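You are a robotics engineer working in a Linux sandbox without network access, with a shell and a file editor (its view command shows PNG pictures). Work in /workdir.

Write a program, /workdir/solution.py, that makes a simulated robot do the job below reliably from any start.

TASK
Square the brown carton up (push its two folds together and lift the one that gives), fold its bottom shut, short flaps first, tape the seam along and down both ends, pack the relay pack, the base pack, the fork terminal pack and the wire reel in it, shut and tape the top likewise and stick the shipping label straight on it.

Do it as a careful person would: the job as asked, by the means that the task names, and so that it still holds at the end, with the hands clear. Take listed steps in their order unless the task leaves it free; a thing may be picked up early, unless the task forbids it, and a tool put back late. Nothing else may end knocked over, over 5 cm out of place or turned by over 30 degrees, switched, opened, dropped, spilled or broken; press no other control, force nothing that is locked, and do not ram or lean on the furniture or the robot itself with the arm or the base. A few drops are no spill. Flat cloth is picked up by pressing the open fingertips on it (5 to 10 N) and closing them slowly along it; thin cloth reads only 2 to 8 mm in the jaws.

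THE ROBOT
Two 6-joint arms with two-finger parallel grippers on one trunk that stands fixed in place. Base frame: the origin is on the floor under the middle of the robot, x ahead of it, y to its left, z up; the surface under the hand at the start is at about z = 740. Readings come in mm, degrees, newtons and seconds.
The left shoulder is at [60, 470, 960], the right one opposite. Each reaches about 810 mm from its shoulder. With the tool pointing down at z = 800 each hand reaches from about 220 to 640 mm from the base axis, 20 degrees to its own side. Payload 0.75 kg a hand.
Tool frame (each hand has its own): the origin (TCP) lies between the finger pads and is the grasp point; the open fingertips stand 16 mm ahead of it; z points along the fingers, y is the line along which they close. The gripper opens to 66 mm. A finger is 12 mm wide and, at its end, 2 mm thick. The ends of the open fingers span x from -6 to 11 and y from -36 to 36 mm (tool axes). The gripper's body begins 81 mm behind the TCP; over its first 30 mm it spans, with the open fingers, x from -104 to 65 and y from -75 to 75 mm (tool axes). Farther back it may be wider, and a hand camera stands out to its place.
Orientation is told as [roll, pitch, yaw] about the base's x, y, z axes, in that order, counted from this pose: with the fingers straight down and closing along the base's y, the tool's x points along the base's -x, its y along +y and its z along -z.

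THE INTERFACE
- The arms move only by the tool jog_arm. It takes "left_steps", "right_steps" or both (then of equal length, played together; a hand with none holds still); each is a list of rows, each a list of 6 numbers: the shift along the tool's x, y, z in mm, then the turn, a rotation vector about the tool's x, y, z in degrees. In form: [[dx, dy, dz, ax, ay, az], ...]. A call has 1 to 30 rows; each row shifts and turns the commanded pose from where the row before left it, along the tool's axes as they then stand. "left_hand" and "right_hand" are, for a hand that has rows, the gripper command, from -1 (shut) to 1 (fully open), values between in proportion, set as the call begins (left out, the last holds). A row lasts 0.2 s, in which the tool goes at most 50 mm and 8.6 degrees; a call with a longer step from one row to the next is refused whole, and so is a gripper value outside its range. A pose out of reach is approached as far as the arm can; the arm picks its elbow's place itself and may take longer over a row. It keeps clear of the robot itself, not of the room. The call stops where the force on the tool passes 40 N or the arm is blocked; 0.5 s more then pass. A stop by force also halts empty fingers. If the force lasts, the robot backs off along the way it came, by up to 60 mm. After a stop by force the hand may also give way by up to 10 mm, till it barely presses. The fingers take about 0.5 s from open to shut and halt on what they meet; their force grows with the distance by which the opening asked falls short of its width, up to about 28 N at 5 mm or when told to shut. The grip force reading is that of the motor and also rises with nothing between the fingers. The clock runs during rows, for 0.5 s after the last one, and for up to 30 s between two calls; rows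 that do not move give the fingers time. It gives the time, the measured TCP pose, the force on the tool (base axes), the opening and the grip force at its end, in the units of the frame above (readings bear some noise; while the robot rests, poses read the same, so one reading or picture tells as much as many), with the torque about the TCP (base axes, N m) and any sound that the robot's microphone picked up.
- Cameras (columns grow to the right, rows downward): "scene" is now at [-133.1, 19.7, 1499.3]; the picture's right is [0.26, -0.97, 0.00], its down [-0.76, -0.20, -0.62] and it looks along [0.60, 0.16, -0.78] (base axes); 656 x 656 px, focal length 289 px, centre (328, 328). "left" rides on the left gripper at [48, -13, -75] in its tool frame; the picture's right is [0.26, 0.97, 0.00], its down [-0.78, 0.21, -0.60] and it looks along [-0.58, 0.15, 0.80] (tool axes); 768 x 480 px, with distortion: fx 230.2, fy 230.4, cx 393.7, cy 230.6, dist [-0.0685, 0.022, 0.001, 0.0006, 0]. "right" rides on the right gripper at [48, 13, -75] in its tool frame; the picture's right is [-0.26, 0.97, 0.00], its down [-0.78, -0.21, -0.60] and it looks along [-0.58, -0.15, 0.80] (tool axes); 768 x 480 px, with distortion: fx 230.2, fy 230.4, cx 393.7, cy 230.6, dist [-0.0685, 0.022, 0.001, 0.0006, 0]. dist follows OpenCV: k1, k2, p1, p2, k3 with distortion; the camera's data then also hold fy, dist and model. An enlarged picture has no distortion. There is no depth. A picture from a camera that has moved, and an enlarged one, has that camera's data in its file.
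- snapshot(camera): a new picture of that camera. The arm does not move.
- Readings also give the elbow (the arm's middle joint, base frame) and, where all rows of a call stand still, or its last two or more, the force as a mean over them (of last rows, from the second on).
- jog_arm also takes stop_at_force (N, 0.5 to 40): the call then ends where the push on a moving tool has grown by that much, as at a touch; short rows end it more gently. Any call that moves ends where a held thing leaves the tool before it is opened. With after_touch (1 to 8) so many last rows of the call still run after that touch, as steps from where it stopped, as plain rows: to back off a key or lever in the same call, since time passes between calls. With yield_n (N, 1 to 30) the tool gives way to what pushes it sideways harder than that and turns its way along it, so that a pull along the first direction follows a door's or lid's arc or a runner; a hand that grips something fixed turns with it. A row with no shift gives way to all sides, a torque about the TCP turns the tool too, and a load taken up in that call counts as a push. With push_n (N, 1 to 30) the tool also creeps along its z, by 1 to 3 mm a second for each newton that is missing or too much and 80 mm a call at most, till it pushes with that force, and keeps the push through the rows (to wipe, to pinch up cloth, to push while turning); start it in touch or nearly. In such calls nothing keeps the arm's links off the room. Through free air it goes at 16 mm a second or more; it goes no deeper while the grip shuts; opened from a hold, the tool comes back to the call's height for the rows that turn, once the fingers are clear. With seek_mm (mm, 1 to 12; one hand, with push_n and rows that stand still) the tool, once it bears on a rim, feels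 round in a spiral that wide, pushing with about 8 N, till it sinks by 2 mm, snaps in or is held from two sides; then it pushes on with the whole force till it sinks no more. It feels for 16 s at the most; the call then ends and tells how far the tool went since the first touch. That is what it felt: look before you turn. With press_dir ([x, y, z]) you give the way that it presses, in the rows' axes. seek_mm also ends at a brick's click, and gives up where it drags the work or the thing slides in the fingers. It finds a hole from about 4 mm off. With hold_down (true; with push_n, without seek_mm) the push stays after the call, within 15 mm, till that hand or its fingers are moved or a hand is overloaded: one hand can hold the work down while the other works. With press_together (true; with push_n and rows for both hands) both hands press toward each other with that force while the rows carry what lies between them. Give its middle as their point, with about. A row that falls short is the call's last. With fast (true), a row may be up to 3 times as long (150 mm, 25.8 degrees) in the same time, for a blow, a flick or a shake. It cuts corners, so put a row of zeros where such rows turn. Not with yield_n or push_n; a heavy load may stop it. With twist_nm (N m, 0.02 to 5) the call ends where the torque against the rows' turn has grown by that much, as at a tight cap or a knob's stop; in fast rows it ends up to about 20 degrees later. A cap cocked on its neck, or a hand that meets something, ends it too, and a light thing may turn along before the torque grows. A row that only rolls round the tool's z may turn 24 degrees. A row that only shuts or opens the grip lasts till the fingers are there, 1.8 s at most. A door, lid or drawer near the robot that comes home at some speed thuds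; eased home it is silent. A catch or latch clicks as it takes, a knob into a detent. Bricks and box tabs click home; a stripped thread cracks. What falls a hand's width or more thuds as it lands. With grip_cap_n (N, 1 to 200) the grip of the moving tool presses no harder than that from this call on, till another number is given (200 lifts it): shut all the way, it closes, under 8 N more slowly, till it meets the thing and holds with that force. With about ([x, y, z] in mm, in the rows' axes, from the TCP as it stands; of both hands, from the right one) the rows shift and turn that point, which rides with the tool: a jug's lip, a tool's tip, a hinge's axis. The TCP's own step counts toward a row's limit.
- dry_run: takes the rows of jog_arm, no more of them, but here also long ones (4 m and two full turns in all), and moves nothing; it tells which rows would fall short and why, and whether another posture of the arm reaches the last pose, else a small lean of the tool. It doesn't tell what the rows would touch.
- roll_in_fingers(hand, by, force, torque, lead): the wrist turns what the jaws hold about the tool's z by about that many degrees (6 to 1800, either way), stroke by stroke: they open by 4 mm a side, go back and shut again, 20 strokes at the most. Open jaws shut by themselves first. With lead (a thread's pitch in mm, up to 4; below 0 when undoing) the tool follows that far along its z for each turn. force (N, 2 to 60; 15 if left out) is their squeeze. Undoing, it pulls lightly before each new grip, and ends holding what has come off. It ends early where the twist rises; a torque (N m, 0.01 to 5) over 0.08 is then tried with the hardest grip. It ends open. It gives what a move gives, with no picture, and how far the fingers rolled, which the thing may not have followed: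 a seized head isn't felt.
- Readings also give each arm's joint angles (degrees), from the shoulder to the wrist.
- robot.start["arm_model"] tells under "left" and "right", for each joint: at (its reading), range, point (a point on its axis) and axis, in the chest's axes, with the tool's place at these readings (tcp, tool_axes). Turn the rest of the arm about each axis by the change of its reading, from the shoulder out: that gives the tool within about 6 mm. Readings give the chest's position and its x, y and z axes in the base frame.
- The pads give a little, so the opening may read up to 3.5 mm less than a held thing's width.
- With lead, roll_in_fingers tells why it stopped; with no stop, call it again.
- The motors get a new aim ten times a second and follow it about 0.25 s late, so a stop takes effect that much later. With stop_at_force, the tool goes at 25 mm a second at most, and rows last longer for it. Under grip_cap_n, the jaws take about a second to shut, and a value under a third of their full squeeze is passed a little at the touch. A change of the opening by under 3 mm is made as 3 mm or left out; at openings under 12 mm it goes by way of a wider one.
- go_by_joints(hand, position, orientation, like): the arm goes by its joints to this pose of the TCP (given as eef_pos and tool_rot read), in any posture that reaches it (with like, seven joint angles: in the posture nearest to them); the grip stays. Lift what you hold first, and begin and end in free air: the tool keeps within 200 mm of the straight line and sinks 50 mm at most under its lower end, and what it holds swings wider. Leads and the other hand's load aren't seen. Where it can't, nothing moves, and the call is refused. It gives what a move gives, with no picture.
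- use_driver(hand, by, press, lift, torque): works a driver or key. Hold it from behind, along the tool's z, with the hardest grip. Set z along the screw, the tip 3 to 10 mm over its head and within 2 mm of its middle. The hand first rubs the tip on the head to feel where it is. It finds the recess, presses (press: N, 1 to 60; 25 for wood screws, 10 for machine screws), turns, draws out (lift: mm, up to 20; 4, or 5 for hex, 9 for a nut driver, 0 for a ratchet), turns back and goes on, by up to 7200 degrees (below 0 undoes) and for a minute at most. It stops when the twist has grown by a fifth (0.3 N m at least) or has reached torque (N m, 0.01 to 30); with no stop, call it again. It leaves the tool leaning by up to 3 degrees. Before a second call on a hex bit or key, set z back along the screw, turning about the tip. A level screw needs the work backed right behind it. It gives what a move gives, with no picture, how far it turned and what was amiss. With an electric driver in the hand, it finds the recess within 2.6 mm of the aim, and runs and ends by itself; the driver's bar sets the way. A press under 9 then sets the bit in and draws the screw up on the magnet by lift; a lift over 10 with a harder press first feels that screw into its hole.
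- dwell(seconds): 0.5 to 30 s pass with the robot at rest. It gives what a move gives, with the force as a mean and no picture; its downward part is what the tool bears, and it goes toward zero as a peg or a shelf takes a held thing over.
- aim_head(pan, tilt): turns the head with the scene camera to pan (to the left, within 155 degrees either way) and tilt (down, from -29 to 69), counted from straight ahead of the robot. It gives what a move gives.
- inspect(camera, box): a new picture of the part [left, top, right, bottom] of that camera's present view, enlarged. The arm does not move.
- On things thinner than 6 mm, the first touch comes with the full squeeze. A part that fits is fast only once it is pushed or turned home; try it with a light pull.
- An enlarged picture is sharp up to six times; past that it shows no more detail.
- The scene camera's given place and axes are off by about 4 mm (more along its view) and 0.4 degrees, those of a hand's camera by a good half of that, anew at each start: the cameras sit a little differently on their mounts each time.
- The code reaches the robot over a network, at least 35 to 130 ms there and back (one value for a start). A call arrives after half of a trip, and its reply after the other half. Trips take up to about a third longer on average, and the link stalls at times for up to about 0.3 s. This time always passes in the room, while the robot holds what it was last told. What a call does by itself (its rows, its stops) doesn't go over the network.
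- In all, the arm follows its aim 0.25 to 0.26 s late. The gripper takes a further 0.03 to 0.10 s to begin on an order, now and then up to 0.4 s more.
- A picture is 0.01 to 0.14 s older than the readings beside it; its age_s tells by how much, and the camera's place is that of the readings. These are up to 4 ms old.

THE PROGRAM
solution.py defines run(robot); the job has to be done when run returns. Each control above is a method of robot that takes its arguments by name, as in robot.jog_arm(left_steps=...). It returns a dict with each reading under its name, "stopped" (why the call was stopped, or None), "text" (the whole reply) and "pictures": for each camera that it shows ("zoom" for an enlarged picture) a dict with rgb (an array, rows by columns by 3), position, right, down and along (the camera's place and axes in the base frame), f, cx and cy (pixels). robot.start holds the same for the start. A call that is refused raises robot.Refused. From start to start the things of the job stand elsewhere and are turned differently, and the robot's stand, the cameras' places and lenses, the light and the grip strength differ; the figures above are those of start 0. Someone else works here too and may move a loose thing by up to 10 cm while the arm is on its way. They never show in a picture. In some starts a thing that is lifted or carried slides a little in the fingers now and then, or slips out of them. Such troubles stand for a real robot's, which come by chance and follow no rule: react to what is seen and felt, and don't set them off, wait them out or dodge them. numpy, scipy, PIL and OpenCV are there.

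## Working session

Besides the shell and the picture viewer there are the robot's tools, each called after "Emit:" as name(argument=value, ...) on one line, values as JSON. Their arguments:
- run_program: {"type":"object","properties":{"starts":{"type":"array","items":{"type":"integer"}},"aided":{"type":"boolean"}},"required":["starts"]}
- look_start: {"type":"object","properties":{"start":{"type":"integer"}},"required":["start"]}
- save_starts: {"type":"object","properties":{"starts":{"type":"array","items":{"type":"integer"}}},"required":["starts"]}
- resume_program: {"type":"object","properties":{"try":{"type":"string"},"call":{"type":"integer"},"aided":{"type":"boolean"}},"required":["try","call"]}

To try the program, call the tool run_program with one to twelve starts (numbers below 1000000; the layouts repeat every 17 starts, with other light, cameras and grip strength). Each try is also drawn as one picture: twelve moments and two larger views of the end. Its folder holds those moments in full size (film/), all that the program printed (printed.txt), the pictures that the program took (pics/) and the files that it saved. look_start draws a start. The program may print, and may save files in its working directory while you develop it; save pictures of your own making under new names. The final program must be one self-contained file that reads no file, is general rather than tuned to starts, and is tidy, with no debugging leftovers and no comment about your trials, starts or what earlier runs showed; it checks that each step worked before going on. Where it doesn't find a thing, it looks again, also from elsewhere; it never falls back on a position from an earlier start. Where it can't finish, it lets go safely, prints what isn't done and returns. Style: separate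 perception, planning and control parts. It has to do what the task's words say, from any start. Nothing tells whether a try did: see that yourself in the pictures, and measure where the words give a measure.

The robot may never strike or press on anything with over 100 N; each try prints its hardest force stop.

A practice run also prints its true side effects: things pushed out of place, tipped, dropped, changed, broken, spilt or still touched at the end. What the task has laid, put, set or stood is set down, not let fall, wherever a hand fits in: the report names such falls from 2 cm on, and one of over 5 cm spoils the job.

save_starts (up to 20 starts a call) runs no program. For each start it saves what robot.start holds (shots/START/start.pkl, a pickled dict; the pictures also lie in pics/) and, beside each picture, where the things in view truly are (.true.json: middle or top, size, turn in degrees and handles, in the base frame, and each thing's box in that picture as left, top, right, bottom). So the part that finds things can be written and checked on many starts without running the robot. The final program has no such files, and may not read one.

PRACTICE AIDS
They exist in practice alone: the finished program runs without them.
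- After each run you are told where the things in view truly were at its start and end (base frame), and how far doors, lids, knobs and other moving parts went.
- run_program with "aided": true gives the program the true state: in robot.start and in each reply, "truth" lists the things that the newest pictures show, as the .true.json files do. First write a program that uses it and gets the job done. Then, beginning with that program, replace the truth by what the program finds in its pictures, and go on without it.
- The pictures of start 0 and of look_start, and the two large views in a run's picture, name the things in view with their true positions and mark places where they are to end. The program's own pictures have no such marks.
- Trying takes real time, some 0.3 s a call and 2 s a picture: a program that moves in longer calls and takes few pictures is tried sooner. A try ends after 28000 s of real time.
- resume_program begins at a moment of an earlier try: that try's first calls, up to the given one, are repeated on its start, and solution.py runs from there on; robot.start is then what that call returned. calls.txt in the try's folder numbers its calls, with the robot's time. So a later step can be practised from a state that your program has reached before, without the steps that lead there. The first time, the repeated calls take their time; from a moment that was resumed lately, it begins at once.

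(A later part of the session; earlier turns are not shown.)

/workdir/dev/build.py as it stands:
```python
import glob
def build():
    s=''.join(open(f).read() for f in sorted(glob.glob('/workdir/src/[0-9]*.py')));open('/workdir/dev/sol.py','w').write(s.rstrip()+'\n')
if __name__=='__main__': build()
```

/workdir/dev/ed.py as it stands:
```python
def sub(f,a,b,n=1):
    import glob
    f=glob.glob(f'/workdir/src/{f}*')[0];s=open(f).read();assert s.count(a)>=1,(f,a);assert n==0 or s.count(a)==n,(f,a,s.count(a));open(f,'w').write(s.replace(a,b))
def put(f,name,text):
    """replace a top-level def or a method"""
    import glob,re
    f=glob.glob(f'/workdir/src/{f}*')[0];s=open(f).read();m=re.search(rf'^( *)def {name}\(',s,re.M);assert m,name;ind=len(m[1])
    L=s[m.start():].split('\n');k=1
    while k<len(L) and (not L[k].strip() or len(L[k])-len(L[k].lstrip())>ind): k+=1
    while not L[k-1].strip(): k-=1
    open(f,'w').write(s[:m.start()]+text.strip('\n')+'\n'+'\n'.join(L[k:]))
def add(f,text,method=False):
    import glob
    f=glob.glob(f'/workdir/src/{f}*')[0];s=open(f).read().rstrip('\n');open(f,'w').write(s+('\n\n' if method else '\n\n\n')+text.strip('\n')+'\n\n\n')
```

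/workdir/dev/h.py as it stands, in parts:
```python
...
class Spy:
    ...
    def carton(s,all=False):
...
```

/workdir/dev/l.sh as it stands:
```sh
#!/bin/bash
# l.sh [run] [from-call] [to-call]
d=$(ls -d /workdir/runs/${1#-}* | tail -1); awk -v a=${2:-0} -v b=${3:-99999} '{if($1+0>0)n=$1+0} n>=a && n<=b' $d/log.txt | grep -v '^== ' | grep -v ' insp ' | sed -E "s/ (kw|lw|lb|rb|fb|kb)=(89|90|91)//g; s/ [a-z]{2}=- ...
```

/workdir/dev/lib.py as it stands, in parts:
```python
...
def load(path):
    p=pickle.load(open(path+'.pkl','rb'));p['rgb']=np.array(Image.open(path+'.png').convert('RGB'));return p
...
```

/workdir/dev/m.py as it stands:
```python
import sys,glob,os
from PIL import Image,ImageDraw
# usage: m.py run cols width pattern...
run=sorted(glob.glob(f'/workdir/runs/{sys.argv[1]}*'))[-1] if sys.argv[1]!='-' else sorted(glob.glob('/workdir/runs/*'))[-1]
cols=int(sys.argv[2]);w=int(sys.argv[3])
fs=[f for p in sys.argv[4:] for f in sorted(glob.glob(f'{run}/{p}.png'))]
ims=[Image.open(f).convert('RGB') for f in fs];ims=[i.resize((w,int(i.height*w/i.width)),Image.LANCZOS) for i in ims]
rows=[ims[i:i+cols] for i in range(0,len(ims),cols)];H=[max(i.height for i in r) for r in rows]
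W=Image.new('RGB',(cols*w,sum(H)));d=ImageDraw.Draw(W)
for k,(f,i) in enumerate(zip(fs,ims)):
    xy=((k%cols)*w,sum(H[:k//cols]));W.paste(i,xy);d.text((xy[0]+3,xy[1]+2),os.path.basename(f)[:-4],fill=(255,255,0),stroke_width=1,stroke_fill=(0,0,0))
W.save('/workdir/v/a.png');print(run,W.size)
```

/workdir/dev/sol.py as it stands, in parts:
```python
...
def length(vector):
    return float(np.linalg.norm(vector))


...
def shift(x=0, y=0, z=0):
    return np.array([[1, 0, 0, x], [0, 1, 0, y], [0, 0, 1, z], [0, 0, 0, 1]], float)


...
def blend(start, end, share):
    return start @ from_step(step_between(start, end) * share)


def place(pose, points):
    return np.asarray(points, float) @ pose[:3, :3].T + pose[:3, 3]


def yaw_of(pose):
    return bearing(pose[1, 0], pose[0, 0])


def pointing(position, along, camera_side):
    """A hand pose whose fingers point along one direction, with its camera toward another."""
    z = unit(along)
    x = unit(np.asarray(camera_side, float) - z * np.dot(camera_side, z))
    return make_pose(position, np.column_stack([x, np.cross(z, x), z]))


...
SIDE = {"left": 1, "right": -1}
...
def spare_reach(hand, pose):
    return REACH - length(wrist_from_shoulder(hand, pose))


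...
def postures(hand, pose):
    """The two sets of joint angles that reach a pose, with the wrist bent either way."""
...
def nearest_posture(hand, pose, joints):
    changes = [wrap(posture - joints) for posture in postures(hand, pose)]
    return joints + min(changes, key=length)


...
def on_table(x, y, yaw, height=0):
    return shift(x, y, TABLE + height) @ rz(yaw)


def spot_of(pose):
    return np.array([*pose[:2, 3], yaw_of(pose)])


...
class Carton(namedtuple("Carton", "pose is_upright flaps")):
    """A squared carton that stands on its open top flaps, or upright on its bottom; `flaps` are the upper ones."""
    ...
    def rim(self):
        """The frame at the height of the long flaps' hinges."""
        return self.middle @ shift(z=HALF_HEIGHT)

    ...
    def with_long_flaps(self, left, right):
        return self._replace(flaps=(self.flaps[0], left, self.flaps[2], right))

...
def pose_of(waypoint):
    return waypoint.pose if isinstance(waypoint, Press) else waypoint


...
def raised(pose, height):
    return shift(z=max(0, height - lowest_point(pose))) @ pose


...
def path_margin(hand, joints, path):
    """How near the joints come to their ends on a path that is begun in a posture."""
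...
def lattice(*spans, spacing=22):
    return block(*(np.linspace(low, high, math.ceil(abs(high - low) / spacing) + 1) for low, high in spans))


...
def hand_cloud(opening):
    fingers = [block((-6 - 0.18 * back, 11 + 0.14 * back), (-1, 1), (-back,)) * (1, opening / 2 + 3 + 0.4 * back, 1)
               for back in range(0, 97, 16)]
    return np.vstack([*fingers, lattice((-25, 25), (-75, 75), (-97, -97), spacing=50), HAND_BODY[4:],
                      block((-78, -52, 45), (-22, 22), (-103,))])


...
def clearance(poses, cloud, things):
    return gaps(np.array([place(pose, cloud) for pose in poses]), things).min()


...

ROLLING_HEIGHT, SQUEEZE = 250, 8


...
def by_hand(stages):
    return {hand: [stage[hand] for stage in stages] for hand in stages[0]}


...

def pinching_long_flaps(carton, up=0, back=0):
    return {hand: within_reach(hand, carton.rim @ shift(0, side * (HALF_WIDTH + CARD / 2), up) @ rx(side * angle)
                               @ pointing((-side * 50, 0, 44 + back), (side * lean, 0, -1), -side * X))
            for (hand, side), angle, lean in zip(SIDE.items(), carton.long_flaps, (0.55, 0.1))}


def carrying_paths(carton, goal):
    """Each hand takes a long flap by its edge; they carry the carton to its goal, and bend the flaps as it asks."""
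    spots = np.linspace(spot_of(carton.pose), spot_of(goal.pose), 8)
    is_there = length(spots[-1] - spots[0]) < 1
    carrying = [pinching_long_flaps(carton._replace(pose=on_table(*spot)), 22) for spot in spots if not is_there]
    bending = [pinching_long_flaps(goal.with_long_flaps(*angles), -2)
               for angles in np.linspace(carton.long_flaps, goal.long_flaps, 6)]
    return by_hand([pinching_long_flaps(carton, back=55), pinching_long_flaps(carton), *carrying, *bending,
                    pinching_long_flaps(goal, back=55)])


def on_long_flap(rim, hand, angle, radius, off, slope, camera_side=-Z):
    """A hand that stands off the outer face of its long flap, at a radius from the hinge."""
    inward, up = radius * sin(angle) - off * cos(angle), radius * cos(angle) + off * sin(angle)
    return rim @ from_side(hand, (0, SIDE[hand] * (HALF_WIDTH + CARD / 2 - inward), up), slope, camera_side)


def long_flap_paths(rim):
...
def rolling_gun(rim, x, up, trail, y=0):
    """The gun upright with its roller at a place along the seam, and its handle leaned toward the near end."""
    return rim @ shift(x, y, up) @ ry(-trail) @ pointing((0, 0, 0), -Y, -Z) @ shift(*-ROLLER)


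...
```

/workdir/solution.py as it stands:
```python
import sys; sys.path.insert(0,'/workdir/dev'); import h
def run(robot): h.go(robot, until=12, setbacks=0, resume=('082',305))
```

Emit:
resume_program(try="082_start10", call=305, aided=true)

```text
start 10: the program ran to its end; ended at 726 s after 19 calls; force stops 0; side effects: none; picture: runs/085_start10/film.png
truly, at the start (base frame, mm): brown carton middle [475.0, -16.0, 742.0], turned -96.0 degrees; relay pack middle [403.0, 147.0, 759.0], turned -83.0 degrees; brown carton inside top [430.0, -11.0, 818.0], turned -96.0 degrees; base pack middle [348.0, 294.0, 757.0], turned -166.0 degrees; fork terminal pack middle [436.0, 254.0, 755.0], turned -13.0 degrees; wire reel middle [490.0, 353.0, 758.0], turned 61.0 degrees; shipping label middle [575.0, 216.0, 815.0], turned -96.0 degrees; brown carton front bottom flap middle [386.0, -6.0, 742.0], turned to 0.0 degrees (shut 90.0, open 0.0); brown carton left bottom flap middle [394.0, 28.0, 748.0], turned to 0.0 degrees (shut 90.0, open 0.0); brown carton back bottom flap middle [371.0, -156.0, 751.0], turned to 0.0 degrees (shut 90.0, open 0.0); brown carton left wall middle [479.0, 19.0, 748.0], turned to 2.0 degrees (shut 90.0, open 0.0); brown carton back wall middle [459.0, -165.0, 751.0], turned to 178.0 degrees (shut 90.0, open 0.0); label feeder middle [601.0, 214.0, 777.0], turned -96.0 degrees; brown carton left top flap middle [563.0, 10.0, 748.0], turned to 0.0 degrees (shut 90.0, open 0.0); brown carton front top flap middle [563.0, -25.0, 742.0], turned to 0.0 degrees (shut 90.0, open 0.0); brown carton back top flap middle [547.0, -174.0, 751.0], turned to 0.0 degrees (shut 90.0, open 0.0)
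truly, at the end (base frame, mm): brown carton middle [376.0, -74.0, 792.0], turned 179.0 degrees; relay pack middle [403.0, 382.0, 759.0], turned -90.0 degrees; brown carton inside top [378.0, 3.0, 748.0], turned 179.0 degrees; base pack middle [321.0, 319.0, 757.0], turned -90.0 degrees; fork terminal pack middle [313.0, 413.0, 755.0], turned -90.0 degrees; wire reel middle [490.0, 353.0, 758.0], turned 61.0 degrees; shipping label middle [575.0, 216.0, 815.0], turned -96.0 degrees; brown carton front top flap middle [376.0, -74.0, 881.0], turned to 0.9 degrees (shut 90.0, open 0.0); brown carton back top flap middle [379.0, 78.0, 882.0], turned to 1.1 degrees (shut 90.0, open 0.0); brown carton right top flap middle [266.0, 5.0, 878.0], turned to -0.0 degrees (shut 90.0, open 0.0); brown carton left top flap middle [489.0, 0.0, 878.0], turned to 0.2 degrees (shut 90.0, open 0.0); brown carton back wall middle [379.0, 80.0, 794.0], turned to 90.2 degrees (shut 90.0, open 0.0); brown carton right wall middle [266.0, 6.0, 793.0], turned to 89.8 degrees (shut 90.0, open 0.0); brown carton left wall middle [490.0, 0.0, 793.0], turned to 89.8 degrees (shut 90.0, open 0.0); brown carton front bottom flap middle [377.0, -35.0, 742.0], turned to 90.3 degrees (shut 90.0, open 0.0); brown carton right bottom flap middle [304.0, 5.0, 746.0], turned to 90.0 degrees (shut 90.0, open 0.0)
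truly, parts that move: brown carton front bottom flap turns from 90 (shut) to 0 (open) degrees: 0 at the start, 0 to 90.3 on the way, 90.3 at the end; brown carton left bottom flap turns from 90 (shut) to 0 (open) degrees: 0 at the start, 0 to 90 on the way, 90 at the end; brown carton back bottom flap turns from 90 (shut) to 0 (open) degrees: 0 at the start, 0 to 89.5 on the way, 89.5 at the end; brown carton left wall turns from 90 (shut) to 0 (open) degrees: 2 at the start, 2 to 89.8 on the way, 89.8 at the end; brown carton back wall turns from 90 (shut) to 0 (open) degrees: 178 at the start, 90.2 to 178 on the way, 90.2 at the end; brown carton left top flap turns from 90 (shut) to 0 (open) degrees: 0 at the start, 0 to 0.2 on the way, 0.2 at the end; brown carton front top flap turns from 90 (shut) to 0 (open) degrees: 0 at the start, 0 to 1 on the way, 0.9 at the end; brown carton back top flap turns from 90 (shut) to 0 (open) degrees: 0 at the start, 0 to 1.2 on the way, 1.1 at the end
setback 324 a joint of the right arm would reach its end spread_flaps:1722 carry_by_flaps:1697 move:1355
GAVE UP spreading the top flaps 
9:305, 10:317, end 324 37s
```

```bash
cd /workdir; dev/l.sh - | head -90; python3 dev/m.py - 4 400 'film/*'
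```

```text
310 t687 jog_ roll_carton:1662  l[413  51 102] o66 r[ 363 -130  102] o66 C[ 373 -111  866] y-15 t90
311 t688 jog_ roll_carton:1663  r[ 364 -129  102] o66 C[ 373 -111  866] y-15 t90
312 t694 jog_ roll_carton:1664  l[375  79 250] o66 r[376 -80 252] o66 C[ 400  -74 1004] y0 t90
313 t701 jog_ roll_carton:1664  l[374  80 156] o66 r[374 -80 158] o66 C[377 -75 870] y180 t90
314 t704 jog_ roll_carton:1664  l[374  82  78] o66 r[373 -79  80] o66 C[376 -74 792] y179 t90
315 t708 jog_ roll_carton:1666  l[375 114 163] o66 r[ 374 -113  164] o66 C[376 -74 792] y179 t90
316 t710 jog_ turn_over:1717  l[374 114 232] o66 r[ 374 -113  233] o66 C[376 -74 792] y179 t90
   fit carton [374.3   0.2  -1.7  89.7   0.3   2.    0.   -0. ] 0.84 0.88
318 t711 jog_ carry_by_flaps:1695  l[374 114 232] o66 r[ 375 -113  234] o66 C[376 -74 792] y179 t90
SETBACK a joint of the right arm would reach its end
/workdir/runs/085_start10 (1600, 750)
```

```bash
cd /workdir
cat > dev/k.py <<'E'
import sys;sys.path.insert(0,'/workdir/dev')
import build;build.build()
from h import *
def ck(run,n): return pickle.load(open(glob.glob(f'/workdir/runs/{run}*/ck_{n}.pkl')[0],'rb'))[0]
def show(hand,path,branches=(0,1)):
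    for br in branches:
        j=postures(hand,pose_of(path[0]))[br]
        print(hand,br,round(path_margin(hand,j,path)),np.int32(j))
        for a,b in itertools.pairwise(map(pose_of,path)):
            for s in np.linspace(0,1,12): j=nearest_posture(hand,blend(a,b,s),j)
            print('  ',np.int32(j),np.int32(b[:3,3]),round(spare_reach(hand,b)))
E
cat > dev/t1.py <<'E'
from k import *
job=ck('085',317)
P=carrying_paths(job.carton,job.carton.with_long_flaps(-70,-70))
for hand in SIDE: show(hand,[raised(P[hand][0],job.carton.rim[2,3]+100)]+P[hand])
E
cd dev; python3 t1.py
```

```text
left 0 -92 [ 67  17  90 -30  64  76]
   [ 67  17  91 -30  63  77] [326  74 941] 125
   [ 67  21  96 -33  55  83] [326  76 886] 144
   [ 67  21  97 -33  55  83] [326  76 884] 144
   [ 64  13 110 -34  36  90] [326  87 883] 196
   [ 59   8 122 -45  16 105] [327  97 880] 248
   [  54    7  133 -167    9  230] [327 107 874] 294
   [  49   12  140 -193   33  258] [327 114 865] 329
   [  45   22  143 -197   60  264] [327 119 855] 345
   [  34   15  151 -209   60  266] [329 171 876] 380
left 1 25 [  67   17   90  149  -64 -103]
   [  67   17   91  149  -63 -102] [326  74 941] 125
   [ 67  21  96 146 -55 -96] [326  76 886] 144
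   [ 67  21  97 146 -55 -96] [326  76 884] 144
   [ 64  13 110 145 -36 -89] [326  87 883] 196
   [ 59   8 122 134 -16 -74] [327  97 880] 248
   [ 54   7 133  12  -9  50] [327 107 874] 294
   [ 49  12 140 -13 -33  78] [327 114 865] 329
   [ 45  22 143 -17 -60  84] [327 119 855] 345
   [ 34  15 151 -29 -60  86] [329 171 876] 380
right 0 -53 [  45   43   42    4   97 -132]
   [  45   43   43    4   97 -132] [422 -77 941] 6
   [  45   43   52    4   87 -133] [422 -77 886] 22
   [  45   43   53    4   86 -133] [422 -77 884] 22
   [  40   33   72   15   69 -143] [421 -88 883] 67
   [  35   28   86   31   56 -160] [421 -98 879] 109
   [  30   26   97   53   50 -183] [ 421 -107  873] 145
   [  25   29  104   75   53 -208] [ 420 -114  865] 170
   [  21   35  107   91   63 -228] [ 420 -119  855] 182
   [  14   30  111   85   68 -227] [ 419 -170  876] 201
right 1 -1 [  45   43   42 -175  -97   47]
   [  45   43   43 -175  -97   47] [422 -77 941] 6
   [  45   43   52 -175  -87   46] [422 -77 886] 22
   [  45   43   53 -175  -86   46] [422 -77 884] 22
   [  40   33   72 -164  -69   36] [421 -88 883] 67
   [  35   28   86 -148  -56   19] [421 -98 879] 109
   [  30   26   97 -126  -50   -3] [ 421 -107  873] 145
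   [  25   29  104 -104  -53  -28] [ 420 -114  865] 170
   [ 21  35 107 -88 -63 -48] [ 420 -119  855] 182
   [ 14  30 111 -94 -68 -47] [ 419 -170  876] 201
```

```bash
cd /workdir; python3 - <<'E'
import sys;sys.path.insert(0,'dev')
from ed import *
put('44','pinching_long_flaps','''
def long_flap_pinches(is_crosswise):
    """The hands in the frames of their long flaps. On a crosswise carton they keep to their own ends."""
    if is_crosswise:
        return {"left": pointing((-50, 0, 44), (0.55, 0, -1), -X), "right": pointing((50, 0, 44), (-0.1, 0, -1), X)}
    return dict.fromkeys(SIDE, pointing((0, 0, 44), -Z, -X))
''')
put('44','carrying_paths','''
def carrying_paths(carton, goal):
    """Each hand takes a long flap by its edge; they carry the carton to its goal, and bend the flaps as it asks."""
    is_crosswise = abs(yaw_of(carton.pose)) > 45
    pinches = long_flap_pinches(is_crosswise)
    first, last = np.minimum([carton.long_flaps, goal.long_flaps], 0 if is_crosswise else HANDS_APART)

    def stage(spot, angles, up=0, back=0):
        rim = carton._replace(pose=on_table(*spot)).rim
        return {hand: rim @ shift(0, side * (HALF_WIDTH + CARD / 2), up) @ rx(side * angle) @ shift(z=back) @ pinches[hand]
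                for (hand, side), angle in zip(SIDE.items(), angles)}

    start, end = spot_of(carton.pose), spot_of(goal.pose)
    carrying = [stage(spot, first, 22) for spot in np.linspace(start, end, 8) if length(end - start) > 1]
    bending = [stage(end, angles, -2) for angles in np.linspace(first, last, 6)]
    return by_hand([stage(start, first, back=55), stage(start, first), *carrying, *bending, stage(end, last, back=55)])
''')
sub('44','ROLLING_HEIGHT, SQUEEZE = 250, 8','ROLLING_HEIGHT, SQUEEZE = 250, 8\nHANDS_APART = -10')
E
cd dev; python3 t1.py; cd ..; sed -i "s/('082',305)/('085',317)/" solution.py
```

```text
left 0 53 [46 22 77  7 72 43]
   [46 22 78  7 71 43] [377  93 940] 85
   [47 26 82  7 63 42] [376  84 886] 97
   [47 27 82  7 62 42] [376  84 884] 97
   [42 21 94 21 50 29] [376  93 881] 136
   [ 37  19 104  41  42   8] [377 101 877] 171
   [ 32  20 111  66  42 -18] [377 108 871] 201
   [ 28  23 116  86  49 -41] [377 113 864] 221
   [ 24  30 118  99  61 -57] [377 118 855] 230
   [ 16  25 123  91  65 -56] [379 169 876] 248
left 1 -63 [  46   22   77 -172  -72 -136]
   [  46   22   78 -172  -71 -136] [377  93 940] 85
   [  47   26   82 -172  -63 -137] [376  84 886] 97
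   [  47   27   82 -172  -62 -137] [376  84 884] 97
   [  42   21   94 -158  -50 -150] [376  93 881] 136
   [  37   19  104 -138  -42 -171] [377 101 877] 171
   [  32   20  111 -113  -42 -198] [377 108 871] 201
   [  28   23  116  -93  -49 -221] [377 113 864] 221
   [  24   30  118  -80  -61 -237] [377 118 855] 230
   [  16   25  123  -88  -65 -236] [379 169 876] 248
right 0 50 [47 21 79  6 71 47]
   [47 21 80  6 70 47] [371 -93 940] 89
   [48 26 84  7 62 47] [371 -83 886] 101
   [48 26 84  7 61 46] [371 -83 884] 101
   [43 20 96 20 48 33] [371 -92 881] 143
   [ 38  17 106  41  39  11] [ 371 -100  877] 181
   [ 34  18 114  69  38 -18] [ 371 -107  871] 213
   [ 29  22 120  91  46 -43] [ 370 -113  864] 236
   [ 26  28 122 105  59 -60] [ 370 -117  855] 247
   [ 17  23 127  96  63 -59] [ 369 -169  876] 269
right 1 -66 [  47   21   79 -173  -71 -132]
   [  47   21   80 -173  -70 -132] [371 -93 940] 89
   [  48   26   84 -172  -62 -132] [371 -83 886] 101
   [  48   26   84 -172  -61 -133] [371 -83 884] 101
   [  43   20   96 -159  -48 -146] [371 -92 881] 143
   [  38   17  106 -138  -39 -168] [ 371 -100  877] 181
   [  34   18  114 -110  -38 -198] [ 371 -107  871] 213
   [  29   22  120  -88  -46 -223] [ 370 -113  864] 236
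   [  26   28  122  -74  -59 -240] [ 370 -117  855] 247
   [  17   23  127  -83  -63 -239] [ 369 -169  876] 269
```

Emit:
resume_program(try="085_start10", call=317, aided=true)

```text
start 10: the program ran to its end; ended at 973 s after 103 calls; force stops 0; side effects: none; picture: runs/086_start10/film.png
truly, at the start (base frame, mm): brown carton middle [475.0, -16.0, 742.0], turned -96.0 degrees; relay pack middle [403.0, 147.0, 759.0], turned -83.0 degrees; brown carton inside top [430.0, -11.0, 818.0], turned -96.0 degrees; base pack middle [348.0, 294.0, 757.0], turned -166.0 degrees; fork terminal pack middle [436.0, 254.0, 755.0], turned -13.0 degrees; wire reel middle [490.0, 353.0, 758.0], turned 61.0 degrees; shipping label middle [575.0, 216.0, 815.0], turned -96.0 degrees; brown carton front bottom flap middle [386.0, -6.0, 742.0], turned to 0.0 degrees (shut 90.0, open 0.0); brown carton left bottom flap middle [394.0, 28.0, 748.0], turned to 0.0 degrees (shut 90.0, open 0.0); brown carton back bottom flap middle [371.0, -156.0, 751.0], turned to 0.0 degrees (shut 90.0, open 0.0); brown carton left wall middle [479.0, 19.0, 748.0], turned to 2.0 degrees (shut 90.0, open 0.0); brown carton back wall middle [459.0, -165.0, 751.0], turned to 178.0 degrees (shut 90.0, open 0.0); label feeder middle [601.0, 214.0, 777.0], turned -96.0 degrees; brown carton left top flap middle [563.0, 10.0, 748.0], turned to 0.0 degrees (shut 90.0, open 0.0); brown carton front top flap middle [563.0, -25.0, 742.0], turned to 0.0 degrees (shut 90.0, open 0.0); brown carton back top flap middle [547.0, -174.0, 751.0], turned to 0.0 degrees (shut 90.0, open 0.0)
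truly, at the end (base frame, mm): brown carton middle [357.0, -109.0, 792.0], turned 162.0 degrees; relay pack middle [407.0, -51.0, 766.0], turned 162.0 degrees; base pack middle [346.0, -32.0, 764.0], turned 161.0 degrees; fork terminal pack middle [390.0, -11.0, 797.0], turned 162.0 degrees; wire reel middle [371.0, -71.0, 800.0], turned -47.0 degrees; shipping label middle [575.0, 216.0, 815.0], turned -96.0 degrees; red tape gun middle [477.0, -420.0, 769.0], turned 2.0 degrees
truly, parts that move: brown carton front bottom flap turns from 90 (shut) to 0 (open) degrees: 0 at the start, 0 to 90.3 on the way, 90 at the end; brown carton left bottom flap turns from 90 (shut) to 0 (open) degrees: 0 at the start, 0 to 90 on the way, 89.7 at the end; brown carton back bottom flap turns from 90 (shut) to 0 (open) degrees: 0 at the start, 0 to 89.7 on the way, 89.7 at the end; brown carton left wall turns from 90 (shut) to 0 (open) degrees: 2 at the start, 2 to 89.8 on the way, 89.8 at the end; brown carton back wall turns from 90 (shut) to 0 (open) degrees: 178 at the start, 90.2 to 178 on the way, 90.2 at the end; brown carton left top flap turns from 90 (shut) to 0 (open) degrees: 0 at the start, 0 to 0.2 on the way, 0.2 at the end; brown carton front top flap turns from 90 (shut) to 0 (open) degrees: 0 at the start, -66.8 to 1 on the way, -22.4 at the end; brown carton back top flap turns from 90 (shut) to 0 (open) degrees: 0 at the start, -67.8 to 1.2 on the way, -22.7 at the end
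DONE
10:317, 11:337, 12:404, end 420 218s
```

```bash
cd /workdir; dev/l.sh - | head -90; python3 dev/m.py - 4 400 'film/*'
```

```text
318 t711 jog_ carry_by_flaps:1703  l[374 114 232] o66 r[ 375 -113  234] o66 C[376 -74 792] y179 t90
325 t726 jog_ carry_by_flaps:1705  l[376  96 201] o55 r[370 -94 199] o55 C[376 -74 792] y179 t90
326 t728 jog_ carry_by_flaps:1706  l[379  85 148] o55 r[372 -84 146] o55 C[376 -74 792] y179 t90
327 t732 jog_ carry_by_flaps:1707  l[376  83 147] o3 r[370 -82 146] o3 C[375 -74 793] y179 t90 ft=-8 kt=-8
328 t737 jog_ carry_by_flaps:1708  l[378 118 121] o3 r[ 370 -116  121] o3 C[375 -74 792] y179 t90 ft=-67 kt=-68
329 t755 dwel carry_by_flaps:1710  C[375 -74 792] y179 t90 ft=-67 kt=-68
330 t757 jog_ carry_by_flaps:1711  l[377 117 121] o55 r[ 370 -116  120] o55 C[375 -74 792] y179 t90 ft=-46 kt=-47
331 t759 jog_ carry_by_flaps:1712  l[378 169 136] o55 r[ 369 -168  137] o55 C[375 -74 792] y179 t90 ft=-38 kt=-39
332 t762 jog_ carry_by_flaps:1713  l[378 170 238] o55 r[ 370 -169  238] o55 C[375 -74 792] y179 t90 ft=-38 kt=-39
   fit carton [372.9   0.   -1.5  89.7   0.5 -38.    0.  -39.5] 0.80 0.92
   fit blue pack [402.5 379.4   0. ] 0.84 0.89
340 t774 jog_ take_item:1582  l[399 381  88] o66 C[375 -74 792] y179 t90 kt=-39
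341 t775 jog_ take_item:1583  l[398 379  86] o66 C[375 -74 792] y179 t90 kt=-39
   fit blue pack [402.9 379.3  -0.3] 0.80 0.88
343 t778 jog_ take_item:1586  l[404 379  16] o66 C[375 -74 792] y179 t90 kt=-39
344 t782 jog_ take_item:1587  l[404 379  16] o49 C[375 -74 792] y179 t90 kt=-39
345 t789 jog_ pack:1741  l[389  63 218] o49 C[375 -74 792] y179 t90 ft=-38 kt=-39
346 t792 jog_ pack:1741  l[403  -6  70] o49 C[375 -74 792] y179 t90 ft=-38 kt=-39
347 t794 jog_ pack:1742  l[405 -11  74] o49 C[375 -74 792] y179 t90 ft=-38 kt=-39
348 t795 jog_ pack:1742  l[404  -9  73] o49 C[375 -74 792] y179 t90 ft=-38 kt=-39
349 t797 jog_ pack:1743  l[402  -7  23] o50 C[375 -74 792] y179 t90 ft=-38 kt=-39
350 t799 jog_ pack:1744  l[404  -9  23] o58 C[375 -74 792] y179 t90 ft=-38 kt=-39
351 t804 jog_ pack:1745  l[387  -9 221] o58 C[375 -74 792] y179 t90 ft=-38 kt=-39
352 t808 jog_ pack:1746  l[403 378 219] o58 C[375 -74 792] y179 t90 kt=-39
   fit carton [372.9   0.1  -1.5  89.7   0.5 -37.8   0.  -39.5] 0.80 0.91
   fit green pack [320.4 316.6  -0.2] 1.00 1.00
356 t811 jog_ take_item:1582  l[317 317  87] o66 C[375 -74 792] y179 t90 kt=-39
   fit green pack [320.6 316.5  -0.3] 0.90 1.00
358 t815 jog_ take_item:1586  l[322 316  12] o66 C[375 -74 792] y179 t90 kt=-39
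359 t818 jog_ take_item:1587  l[323 316  12] o51 C[375 -74 792] y179 t90 kt=-39
360 t825 jog_ pack:1741  l[353  11 215] o51 C[375 -74 792] y179 t90 ft=-38 kt=-39
361 t828 jog_ pack:1741  l[338  -7  71] o51 C[375 -74 792] y179 t90 ft=-38 kt=-39
362 t829 jog_ pack:1742  l[337  -7  68] o51 C[375 -74 792] y179 t90 ft=-38 kt=-39
363 t830 jog_ pack:1742  l[339  -7  68] o51 C[375 -74 792] y179 t90 ft=-38 kt=-39
364 t833 jog_ pack:1743  l[338 -11  27] o51 C[377 -76 792] y179 t90 ft=-38 kt=-39
365 t836 jog_ pack:1744  l[338 -10  27] o60 C[380 -76 792] y179 t90 ft=-38 kt=-39
366 t840 jog_ pack:1745  l[356  -7 216] o60 C[380 -76 792] y179 t90 ft=-38 kt=-39
367 t844 jog_ pack:1746  l[324 315 217] o60 C[380 -76 792] y179 t90 kt=-39
   fit carton [378.3  -2.1  -1.5  89.7   0.5 -37.9   0.  -39.4] 0.87 0.93
   fit red pack [312.6 411.5   0.5] 1.00 1.00
371 t848 jog_ take_item:1582  l[312 411  85] o66 C[380 -76 792] y179 t90 kt=-39
   fit red pack [312.7 411.6   0.5] 0.97 1.00
373 t852 jog_ take_item:1586  l[312 411   9] o66 C[380 -76 792] y179 t90 kt=-39
374 t856 jog_ take_item:1587  l[314 411   9] o45 C[380 -76 792] y179 t90 kt=-39
375 t862 jog_ pack:1741  l[367  97 211] o45 C[380 -76 792] y179 t90 ft=-38 kt=-39
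376 t865 jog_ pack:1741  l[379  24 101] o45 C[380 -76 792] y179 t90 ft=-38 kt=-39
377 t868 jog_ pack:1743  l[380  24  54] o45 C[380 -76 793] y179 t90 ft=-38 kt=-39
378 t870 jog_ pack:1744  l[380  24  54] o54 C[380 -76 793] y179 t90 ft=-38 kt=-39
379 t874 jog_ pack:1745  l[379  24 215] o54 C[380 -76 793] y179 t90 ft=-38 kt=-39
380 t878 jog_ pack:1746  l[313 411 215] o54 C[380 -76 793] y179 t90 kt=-39
   fit carton [378.4  -1.5  -1.5  90.3   0.5 -39.4   0.  -37.9] 0.88 0.94
   fit reel [489.4 349.4  -1.3] 1.00 1.00
384 t882 jog_ take_item:1582  l[484 352  87] o66 C[380 -76 793] y179 t90 kt=-39
385 t883 jog_ take_item:1583  l[484 348  87] o66 C[380 -76 793] y179 t90 kt=-39
386 t884 jog_ take_item:1583  l[482 348  87] o66 C[380 -76 793] y179 t90 kt=-39
387 t885 jog_ take_item:1583  l[485 348  88] o66 C[380 -76 793] y179 t90 kt=-39
388 t886 jog_ take_item:1583  l[483 348  87] o66 C[380 -76 793] y179 t90 kt=-39
   fit reel [489.4 349.4  -0.1] 1.00 1.00
390 t890 jog_ take_item:1586  l[491 350  14] o66 C[380 -76 793] y179 t90 kt=-39
391 t893 jog_ take_item:1587  l[491 350  15] o52 C[380 -76 793] y179 t90 kt=-39
392 t900 jog_ pack:1741  l[402  46 219] o52 C[380 -76 793] y179 t90 ft=-38 kt=-39
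393 t904 jog_ pack:1741  l[377 -39 106] o52 C[380 -76 793] y179 t90 ft=-38 kt=-39
394 t905 jog_ pack:1742  l[378 -39 106] o52 C[380 -76 793] y179 t90 ft=-38 kt=-39
395 t906 jog_ pack:1742  l[378 -39 108] o52 C[380 -76 793] y179 t90 ft=-38 kt=-39
396 t907 jog_ pack:1742  l[379 -42 109] o52 C[380 -76 793] y179 t90 ft=-38 kt=-39
397 t908 jog_ pack:1742  l[378 -40 111] o52 C[380 -76 793] y179 t90 ft=-38 kt=-39
398 t911 jog_ pack:1743  l[378 -41  59] o52 C[380 -76 793] y179 t90 ft=-38 kt=-39
399 t913 jog_ pack:1744  l[377 -41  59] o64 C[380 -76 792] y179 t90 ft=-38 kt=-39
400 t917 jog_ pack:1745  l[377 -42 217] o64 C[380 -76 792] y179 t90 ft=-38 kt=-39
401 t921 jog_ pack:1746  l[492 347 220] o64 C[380 -76 792] y179 t90 kt=-39
   fit carton [378.3  -2.3  -1.5  89.8   0.5 -38.    0.  -39.2] 0.87 0.94
405 t925 jog_ carry_by_flaps:1703  l[338 508 361] o64 r[ 336 -509  361] o55 C[380 -76 792] y179 t90
408 t930 jog_ carry_by_flaps:1705  l[381 136 181] o54 r[ 375 -140  180] o55 C[380 -76 792] y179 t90 ft=-38 kt=-39
409 t932 jog_ carry_by_flaps:1706  l[381 103 137] o54 r[ 375 -107  137] o55 C[380 -76 792] y179 t90 ft=-38 kt=-39
410 t937 jog_ carry_by_flaps:1707  l[381 103 137] o3 r[ 374 -107  138] o3 C[380 -76 792] y179 t90 ft=-39 kt=-39
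411 t943 jog_ carry_by_flaps:1708  l[404  43 146] o3 r[ 348 -120  146] o3 C[ 357 -109  792] y162 t90 ft=-12 kt=-12
412 t962 dwel carry_by_flaps:1710  C[ 357 -109  792] y162 t90 ft=-11 kt=-12
413 t963 jog_ carry_by_flaps:1711  l[404  41 148] o55 r[ 348 -120  147] o55 C[ 357 -109  792] y162 t90 ft=-22 kt=-23
414 t965 jog_ carry_by_flaps:1712  l[403  49 201] o55 r[ 345 -129  199] o55 C[ 357 -109  792] y162 t90 ft=-22 kt=-23
415 t967 jog_ carry_by_flaps:1713  l[404  47 209] o55 r[ 346 -129  209] o55 C[ 357 -109  792] y162 t90 ft=-22 kt=-23
   fit carton [376.3 -38.2 -18.2  89.3  -0.1 -21.9   0.    9.7] 0.70 0.77
/workdir/runs/086_start10 (1600, 750)
```

View /workdir/v/a.png

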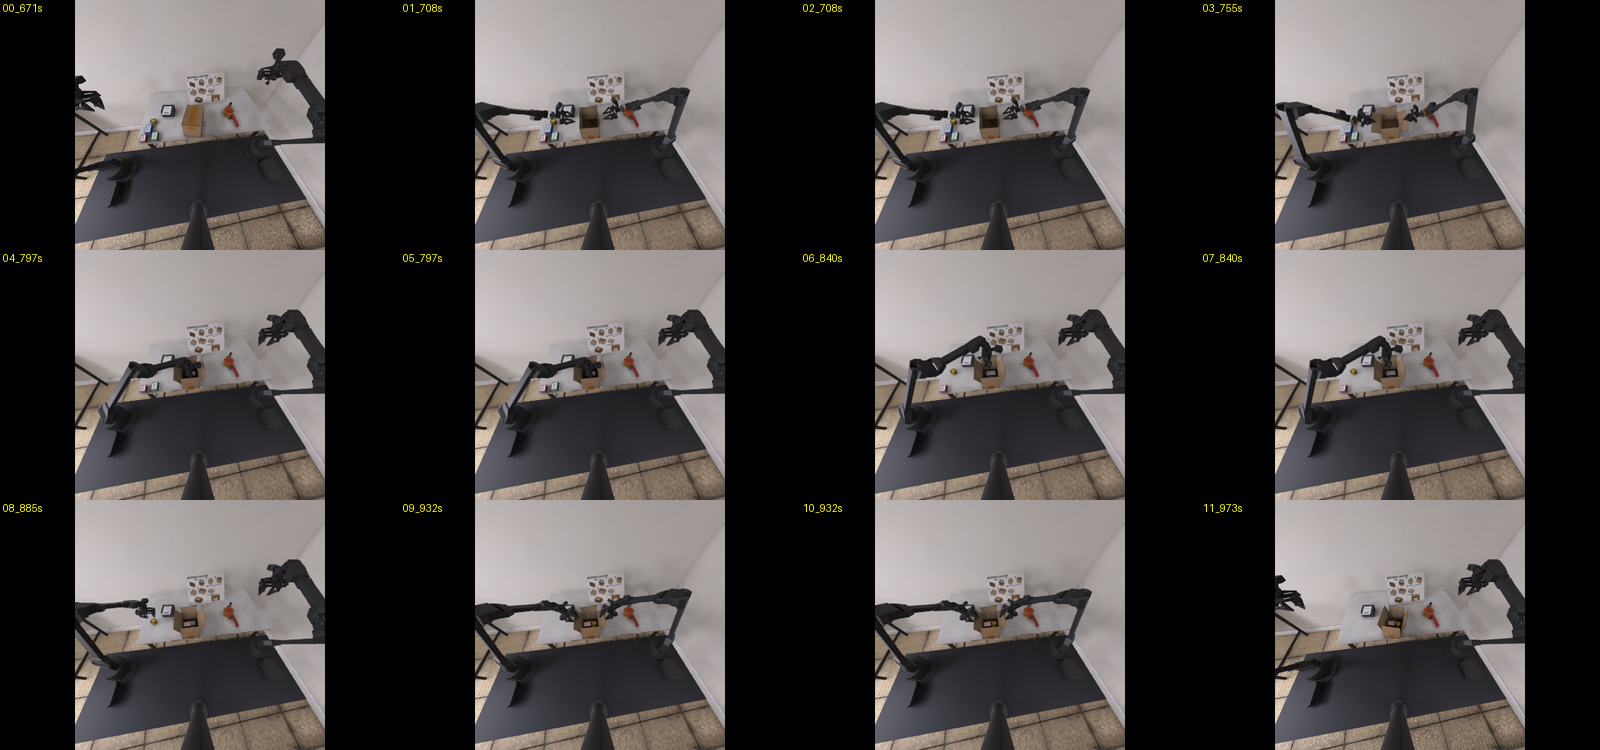

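```bash
cd /workdir
ls runs/086*/v/*.png
```

```text
runs/086_start10/v/0337.png
runs/086_start10/v/0338.png
runs/086_start10/v/0342.png
runs/086_start10/v/0353.png
runs/086_start10/v/0354.png
runs/086_start10/v/0357.png
runs/086_start10/v/0368.png
runs/086_start10/v/0369.png
runs/086_start10/v/0372.png
runs/086_start10/v/0381.png
runs/086_start10/v/0382.png
runs/086_start10/v/0389.png
runs/086_start10/v/0402.png
runs/086_start10/v/0420.png
```

```bash
cd /workdir; python3 dev/m.py - 3 520 'v/0353' 'v/0368' 'v/0381' 'v/0402' 'v/0420'
```

```text
/workdir/runs/086_start10 (1560, 1040)
```

View /workdir/v/a.png

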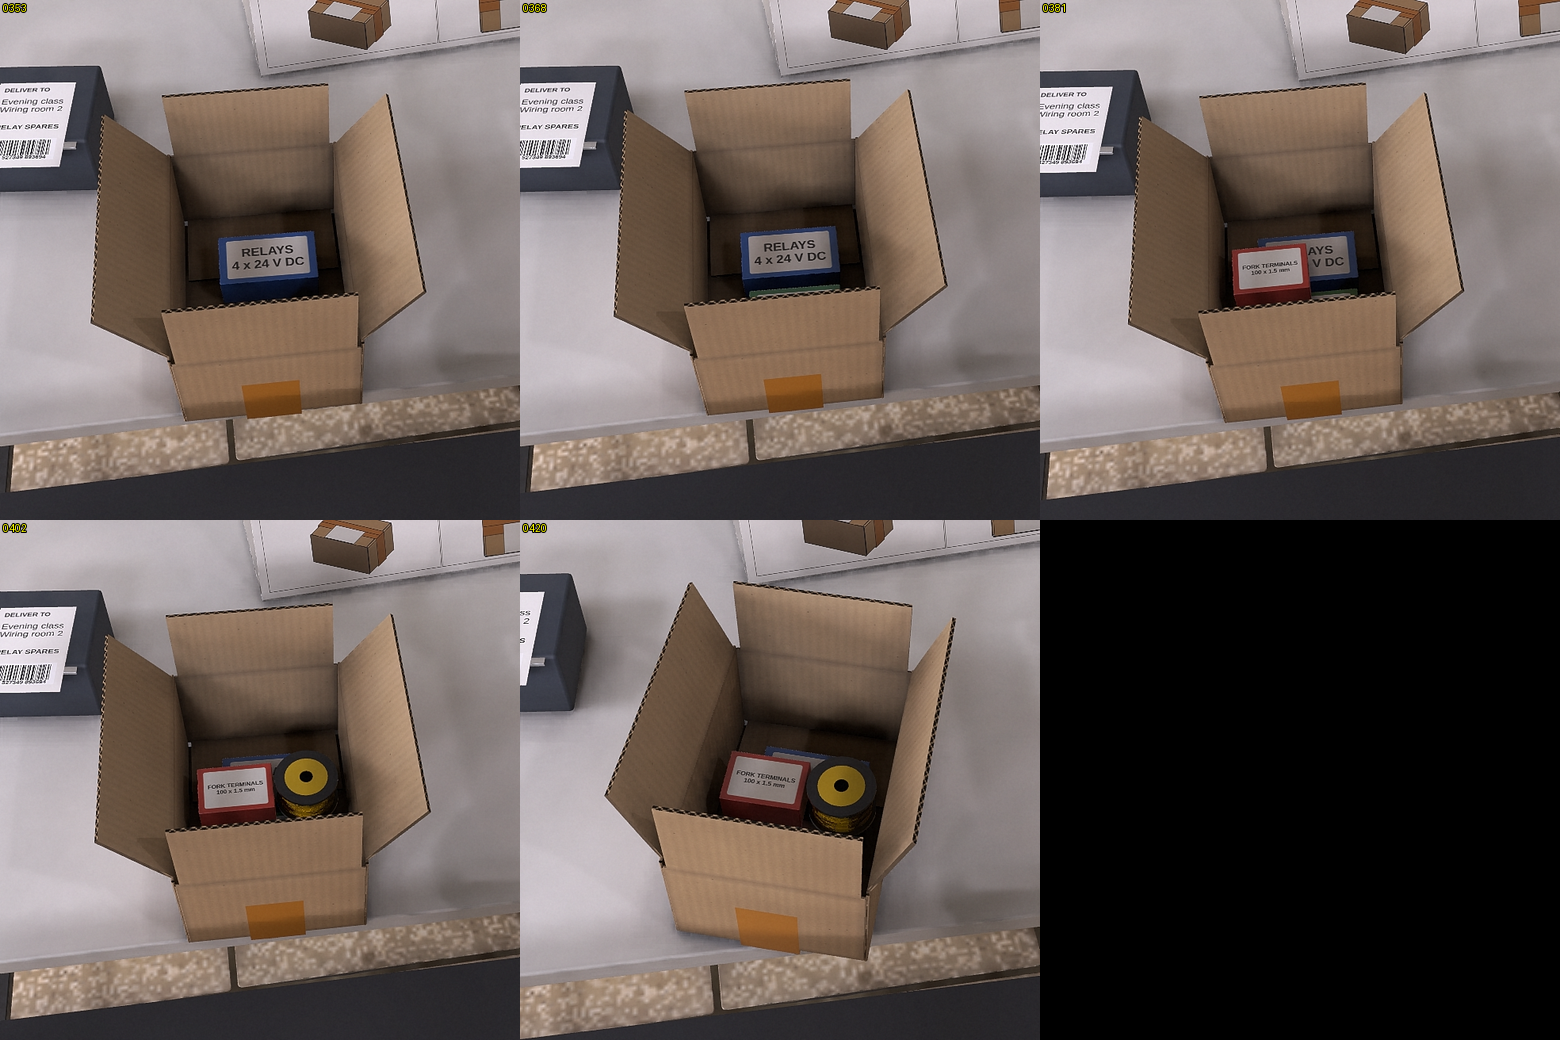

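```bash
cd /workdir/dev; cat > t1.py <<'E'
from k import *
import re
print([l for l in open(glob.glob('/workdir/runs/082*/log.txt')[0]) if 'in the hand' in l])
hold=GUN_HANGING
plate=[Thing(on_table(22, 0, 0, 45), (300, 1200, 48))]
for trail in (50,55,60,65,70):
  for depth in (30,48):
    C=Carton(on_table(0,0,0),True,SHUT)
    G=rolling_gun(C.rim,-125,-depth,trail);H=G@hold
    pts=place(H,hand_cloud(21));g=place(G,GUN_WITH_TAPE.reshape(-1,3))
    print(trail,depth,'hand low',pts[pts[:,2].argmin()]-TABLE*Z,'gun handle end',place(G,(-154,-15,0))-TABLE*Z,'gun low',g[g[:,2].argmin()]-TABLE*Z)
    cloud=np.vstack([pts,g,place(G,lattice((-154,-26),(-26,-4),(-15,15)))])-TABLE*Z
    print('    ',[[round(clearance([on_table(x,-40,yaw)],cloud,plate)) for x in (335,355,375,395,415)] for yaw in (15,0,-18,-35)])
E
python3 t1.py; ./l.sh 082 270 300
```

```text
['   fit tape gun in the hand [ 4.4  0.4  2.2  3.7 -0.1  0.9] 0.60 0.94\n', '   fit tape gun in the hand [3.4 0.3 1.8 4.8 2.3 1. ] 0.63 0.92\n']
50 30 hand low [-316.9  -72.7  181. ] gun handle end [-328.5    0.   290. ] gun low [-127.1   24.    61.1]
     [[25, 45, 50, 58, 70], [26, 45, 50, 58, 69], [25, 45, 50, 59, 71], [37, 49, 58, 71, 84]]
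50 48 hand low [-316.9  -72.7  163. ] gun handle end [-328.5    0.   272. ] gun low [-127.1   24.    43.1]
     [[25, 27, 33, 44, 56], [26, 27, 33, 43, 56], [25, 28, 34, 44, 58], [27, 33, 44, 58, 70]]
55 30 hand low [-325.6  -72.7  163.9] gun handle end [-346.7    0.   271.5] gun low [-126.    24.    60.9]
     [[25, 39, 43, 50, 60], [26, 40, 43, 50, 60], [25, 40, 43, 51, 61], [37, 43, 51, 62, 71]]
55 48 hand low [-325.6  -72.7  145.9] gun handle end [-346.7    0.   253.5] gun low [-126.    24.    42.9]
     [[21, 22, 26, 34, 47], [21, 22, 26, 34, 46], [21, 22, 26, 35, 48], [21, 26, 36, 49, 53]]
60 30 hand low [-332.7  -72.7  146.1] gun handle end [-363.2    0.   251.4] gun low [-125.    24.    60.9]
     [[24, 34, 36, 42, 51], [26, 34, 36, 41, 51], [25, 34, 36, 43, 52], [34, 36, 43, 53, 53]]
60 48 hand low [-332.7  -72.7  128.1] gun handle end [-363.2    0.   233.4] gun low [-125.    24.    42.9]
     [[16, 16, 19, 25, 35], [16, 16, 19, 25, 35], [16, 16, 19, 26, 35], [16, 19, 27, 35, 35]]
65 30 hand low [-338.3  -72.7  127.7] gun handle end [-377.8    0.   230. ] gun low [-124.    24.    60.9]
     [[25, 28, 29, 33, 35], [26, 28, 29, 33, 35], [25, 28, 29, 34, 35], [28, 29, 35, 35, 35]]
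65 48 hand low [-338.3  -72.7  109.7] gun handle end [-377.8    0.   212. ] gun low [-124.    24.    42.9]
     [[10, 10, 11, 16, 17], [10, 10, 11, 16, 17], [10, 10, 12, 17, 17], [10, 12, 17, 17, 17]]
70 30 hand low [-342.3  -72.7  108.9] gun handle end [-390.5    0.   207.3] gun low [-122.9   24.    61.1]
     [[16, 16, 16, 16, 16], [16, 16, 16, 16, 16], [16, 16, 16, 16, 16], [16, 16, 16, 16, 16]]
70 48 hand low [-342.3  -72.7   90.9] gun handle end [-390.5    0.   189.3] gun low [-122.9   24.    43.1]
     [[-2, -2, -2, -2, -2], [-2, -2, -2, -2, -2], [-2, -2, -2, -2, -2], [-2, -2, -2, -2, -2]]
270 t584 jog_ roll_on_wall:1740  r[552 -64 318] o22 rol[141   4 -45] q[ 48  54 117] C[ 362 -107  866] y-17 t90
271 t585 jog_ roll_on_wall:1741  r[548 -65 315] o22 rol[136   0 -48] q[ 48  55 117] C[ 362 -107  866] y-17 t90
272 t587 jog_ roll_on_wall:1743  l[330 -36 186] o50 r[541 -64 312] o22 rol[130   0 -51] q[ 48  53 116] C[ 362 -107  866] y-17 t90
273 t589 jog_ roll_on_wall:1743  l[332 -36 186] o51 r[536 -61 312] o22 rol[115   0 -49] q[ 49  54 118] C[ 362 -107  866] y-17 t90 heard: rip
274 t592 jog_ roll_on_wall:1743  l[332 -36 186] o51 r[531 -58 359] o22 rol[108   2  -2] q[ 46  60 126] C[ 362 -107  866] y-17 t90 heard: rip
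275 t593 jog_ roll_on_wall:1743  l[331 -36 186] o50 r[547 -65 359] o22 rol[134   0  -4] q[ 44  60 125] C[ 362 -107  866] y-17 t90
276 t596 jog_ roll_on_wall:1743  l[331 -36 187] o50 r[541 -63 405] o22 rol[130   0  42] q[ 41  67 132] C[ 362 -107  866] y-17 t90
277 t602 jog_ run_tape:1727  r[355  -5 342] o22 rol[110   1  42] q[ 97 -21  26] C[ 362 -107  866] y-17 t90
278 t603 jog_ run_tape:1729  r[355  -5 342] o22 rol[110   1  42] q[ 97 -21  26] C[ 362 -107  866] y-17 t90
279 t605 jog_ run_tape:1729  r[354  -6 313] o22 rol[110  -1  13] q[ 82 -21  42] C[ 362 -106  866] y-17 t90
280 t607 jog_ run_tape:1729  r[355  -6 313] o22 rol[107  -1   9] q[ 83 -21  43] C[ 362 -106  866] y-17 t90 heard: rip
281 t611 jog_ run_tape:1729  r[306   5 313] o22 rol[ 55 -10   7] q[ 89 -32  42] C[ 362 -106  866] y-17 t90 heard: rip
282 t615 jog_ run_tape:1730  l[396  13 185] o50 C[ 362 -106  866] y-17 t90 heard: rip
283 t621 jog_ run_tape:1731  r[151  59 311] o22 rol[-109    2    5] q[ 98 -51  41] C[ 362 -106  866] y-17 t90 heard: rip, rip, rip, rip
284 t623 jog_ roll_on_wall:1740  r[102  76 257] o22 rol[-132    6  -10] q[ 88 -63  46] C[ 362 -107  866] y-17 t90
285 t625 jog_ roll_on_wall:1741  r[103  73 256] o22 rol[-132    2  -13] q[ 88 -63  46] C[ 362 -107  866] y-17 t90
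286 t626 jog_ roll_on_wall:1743  l[396  12 186] o50 r[109  70 253] o22 rol[-126    1  -17] q[ 88 -62  48] C[ 362 -107  866] y-17 t90
287 t628 jog_ roll_on_wall:1743  l[383   8 186] o50 r[117  68 254] o22 rol[-116   -3  -12] q[ 88 -63  47] C[ 372 -111  866] y-15 t90 heard: rip
288 t630 jog_ roll_on_wall:1743  l[383   8 186] o50 r[116  68 218] o22 rol[-117   -3  -48] q[ 84 -63  54] C[ 373 -111  866] y-15 t90 heard: rip
289 t632 jog_ roll_on_wall:1743  l[392  10 186] o50 r[ 98  74 225] o22 rol[-137    1  -45] q[ 86 -64  52] C[ 373 -111  866] y-15 t90
290 t637 jog_ roll_on_wall:1743  l[392  10 186] o50 r[108  72 324] o22 rol[-135    2   40] q[ 97 -60  35] C[ 373 -111  866] y-15 t90
291 t639 jog_ run_tape:1734  l[392   8 242] o50 C[ 373 -111  866] y-15 t90
294 t649 jog_ run_tape:1736  r[ 352 -201  424] o22 rol[ -15 -185   61] q[ 49  64 117] C[ 373 -111  866] y-15 t90 heard: snap
295 t651 jog_ show_gun:1697  r[ 353 -201  388] o22 rol[ -13 -185   25] q[ 52  59 111] C[ 373 -111  866] y-15 t90
   fit tape gun in the hand [3.4 0.3 1.8 4.8 2.3 1. ] 0.63 0.92
   fit carton [388.4 -39.6 -15.1  89.5  90.1  90.7  90.   89.6] 0.89 0.89
298 t657 jog_ put_gun_back:1704  r[ 421 -440  194] o22 rol[ 310 -350  -60] q[ 0 58  4] C[ 373 -111  866] y-15 t90
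299 t660 jog_ put_gun_back:1705  r[ 423 -440  116] o22 rol[ 312 -350 -137] q[ 0 42  4] C[ 373 -111  866] y-15 t90
300 t663 jog_ put_gun_back:1706  r[ 426 -440   11] o22 rol[ 316 -349 -241] q[ 0 22  4] C[ 373 -111  866] y-15 t90
```

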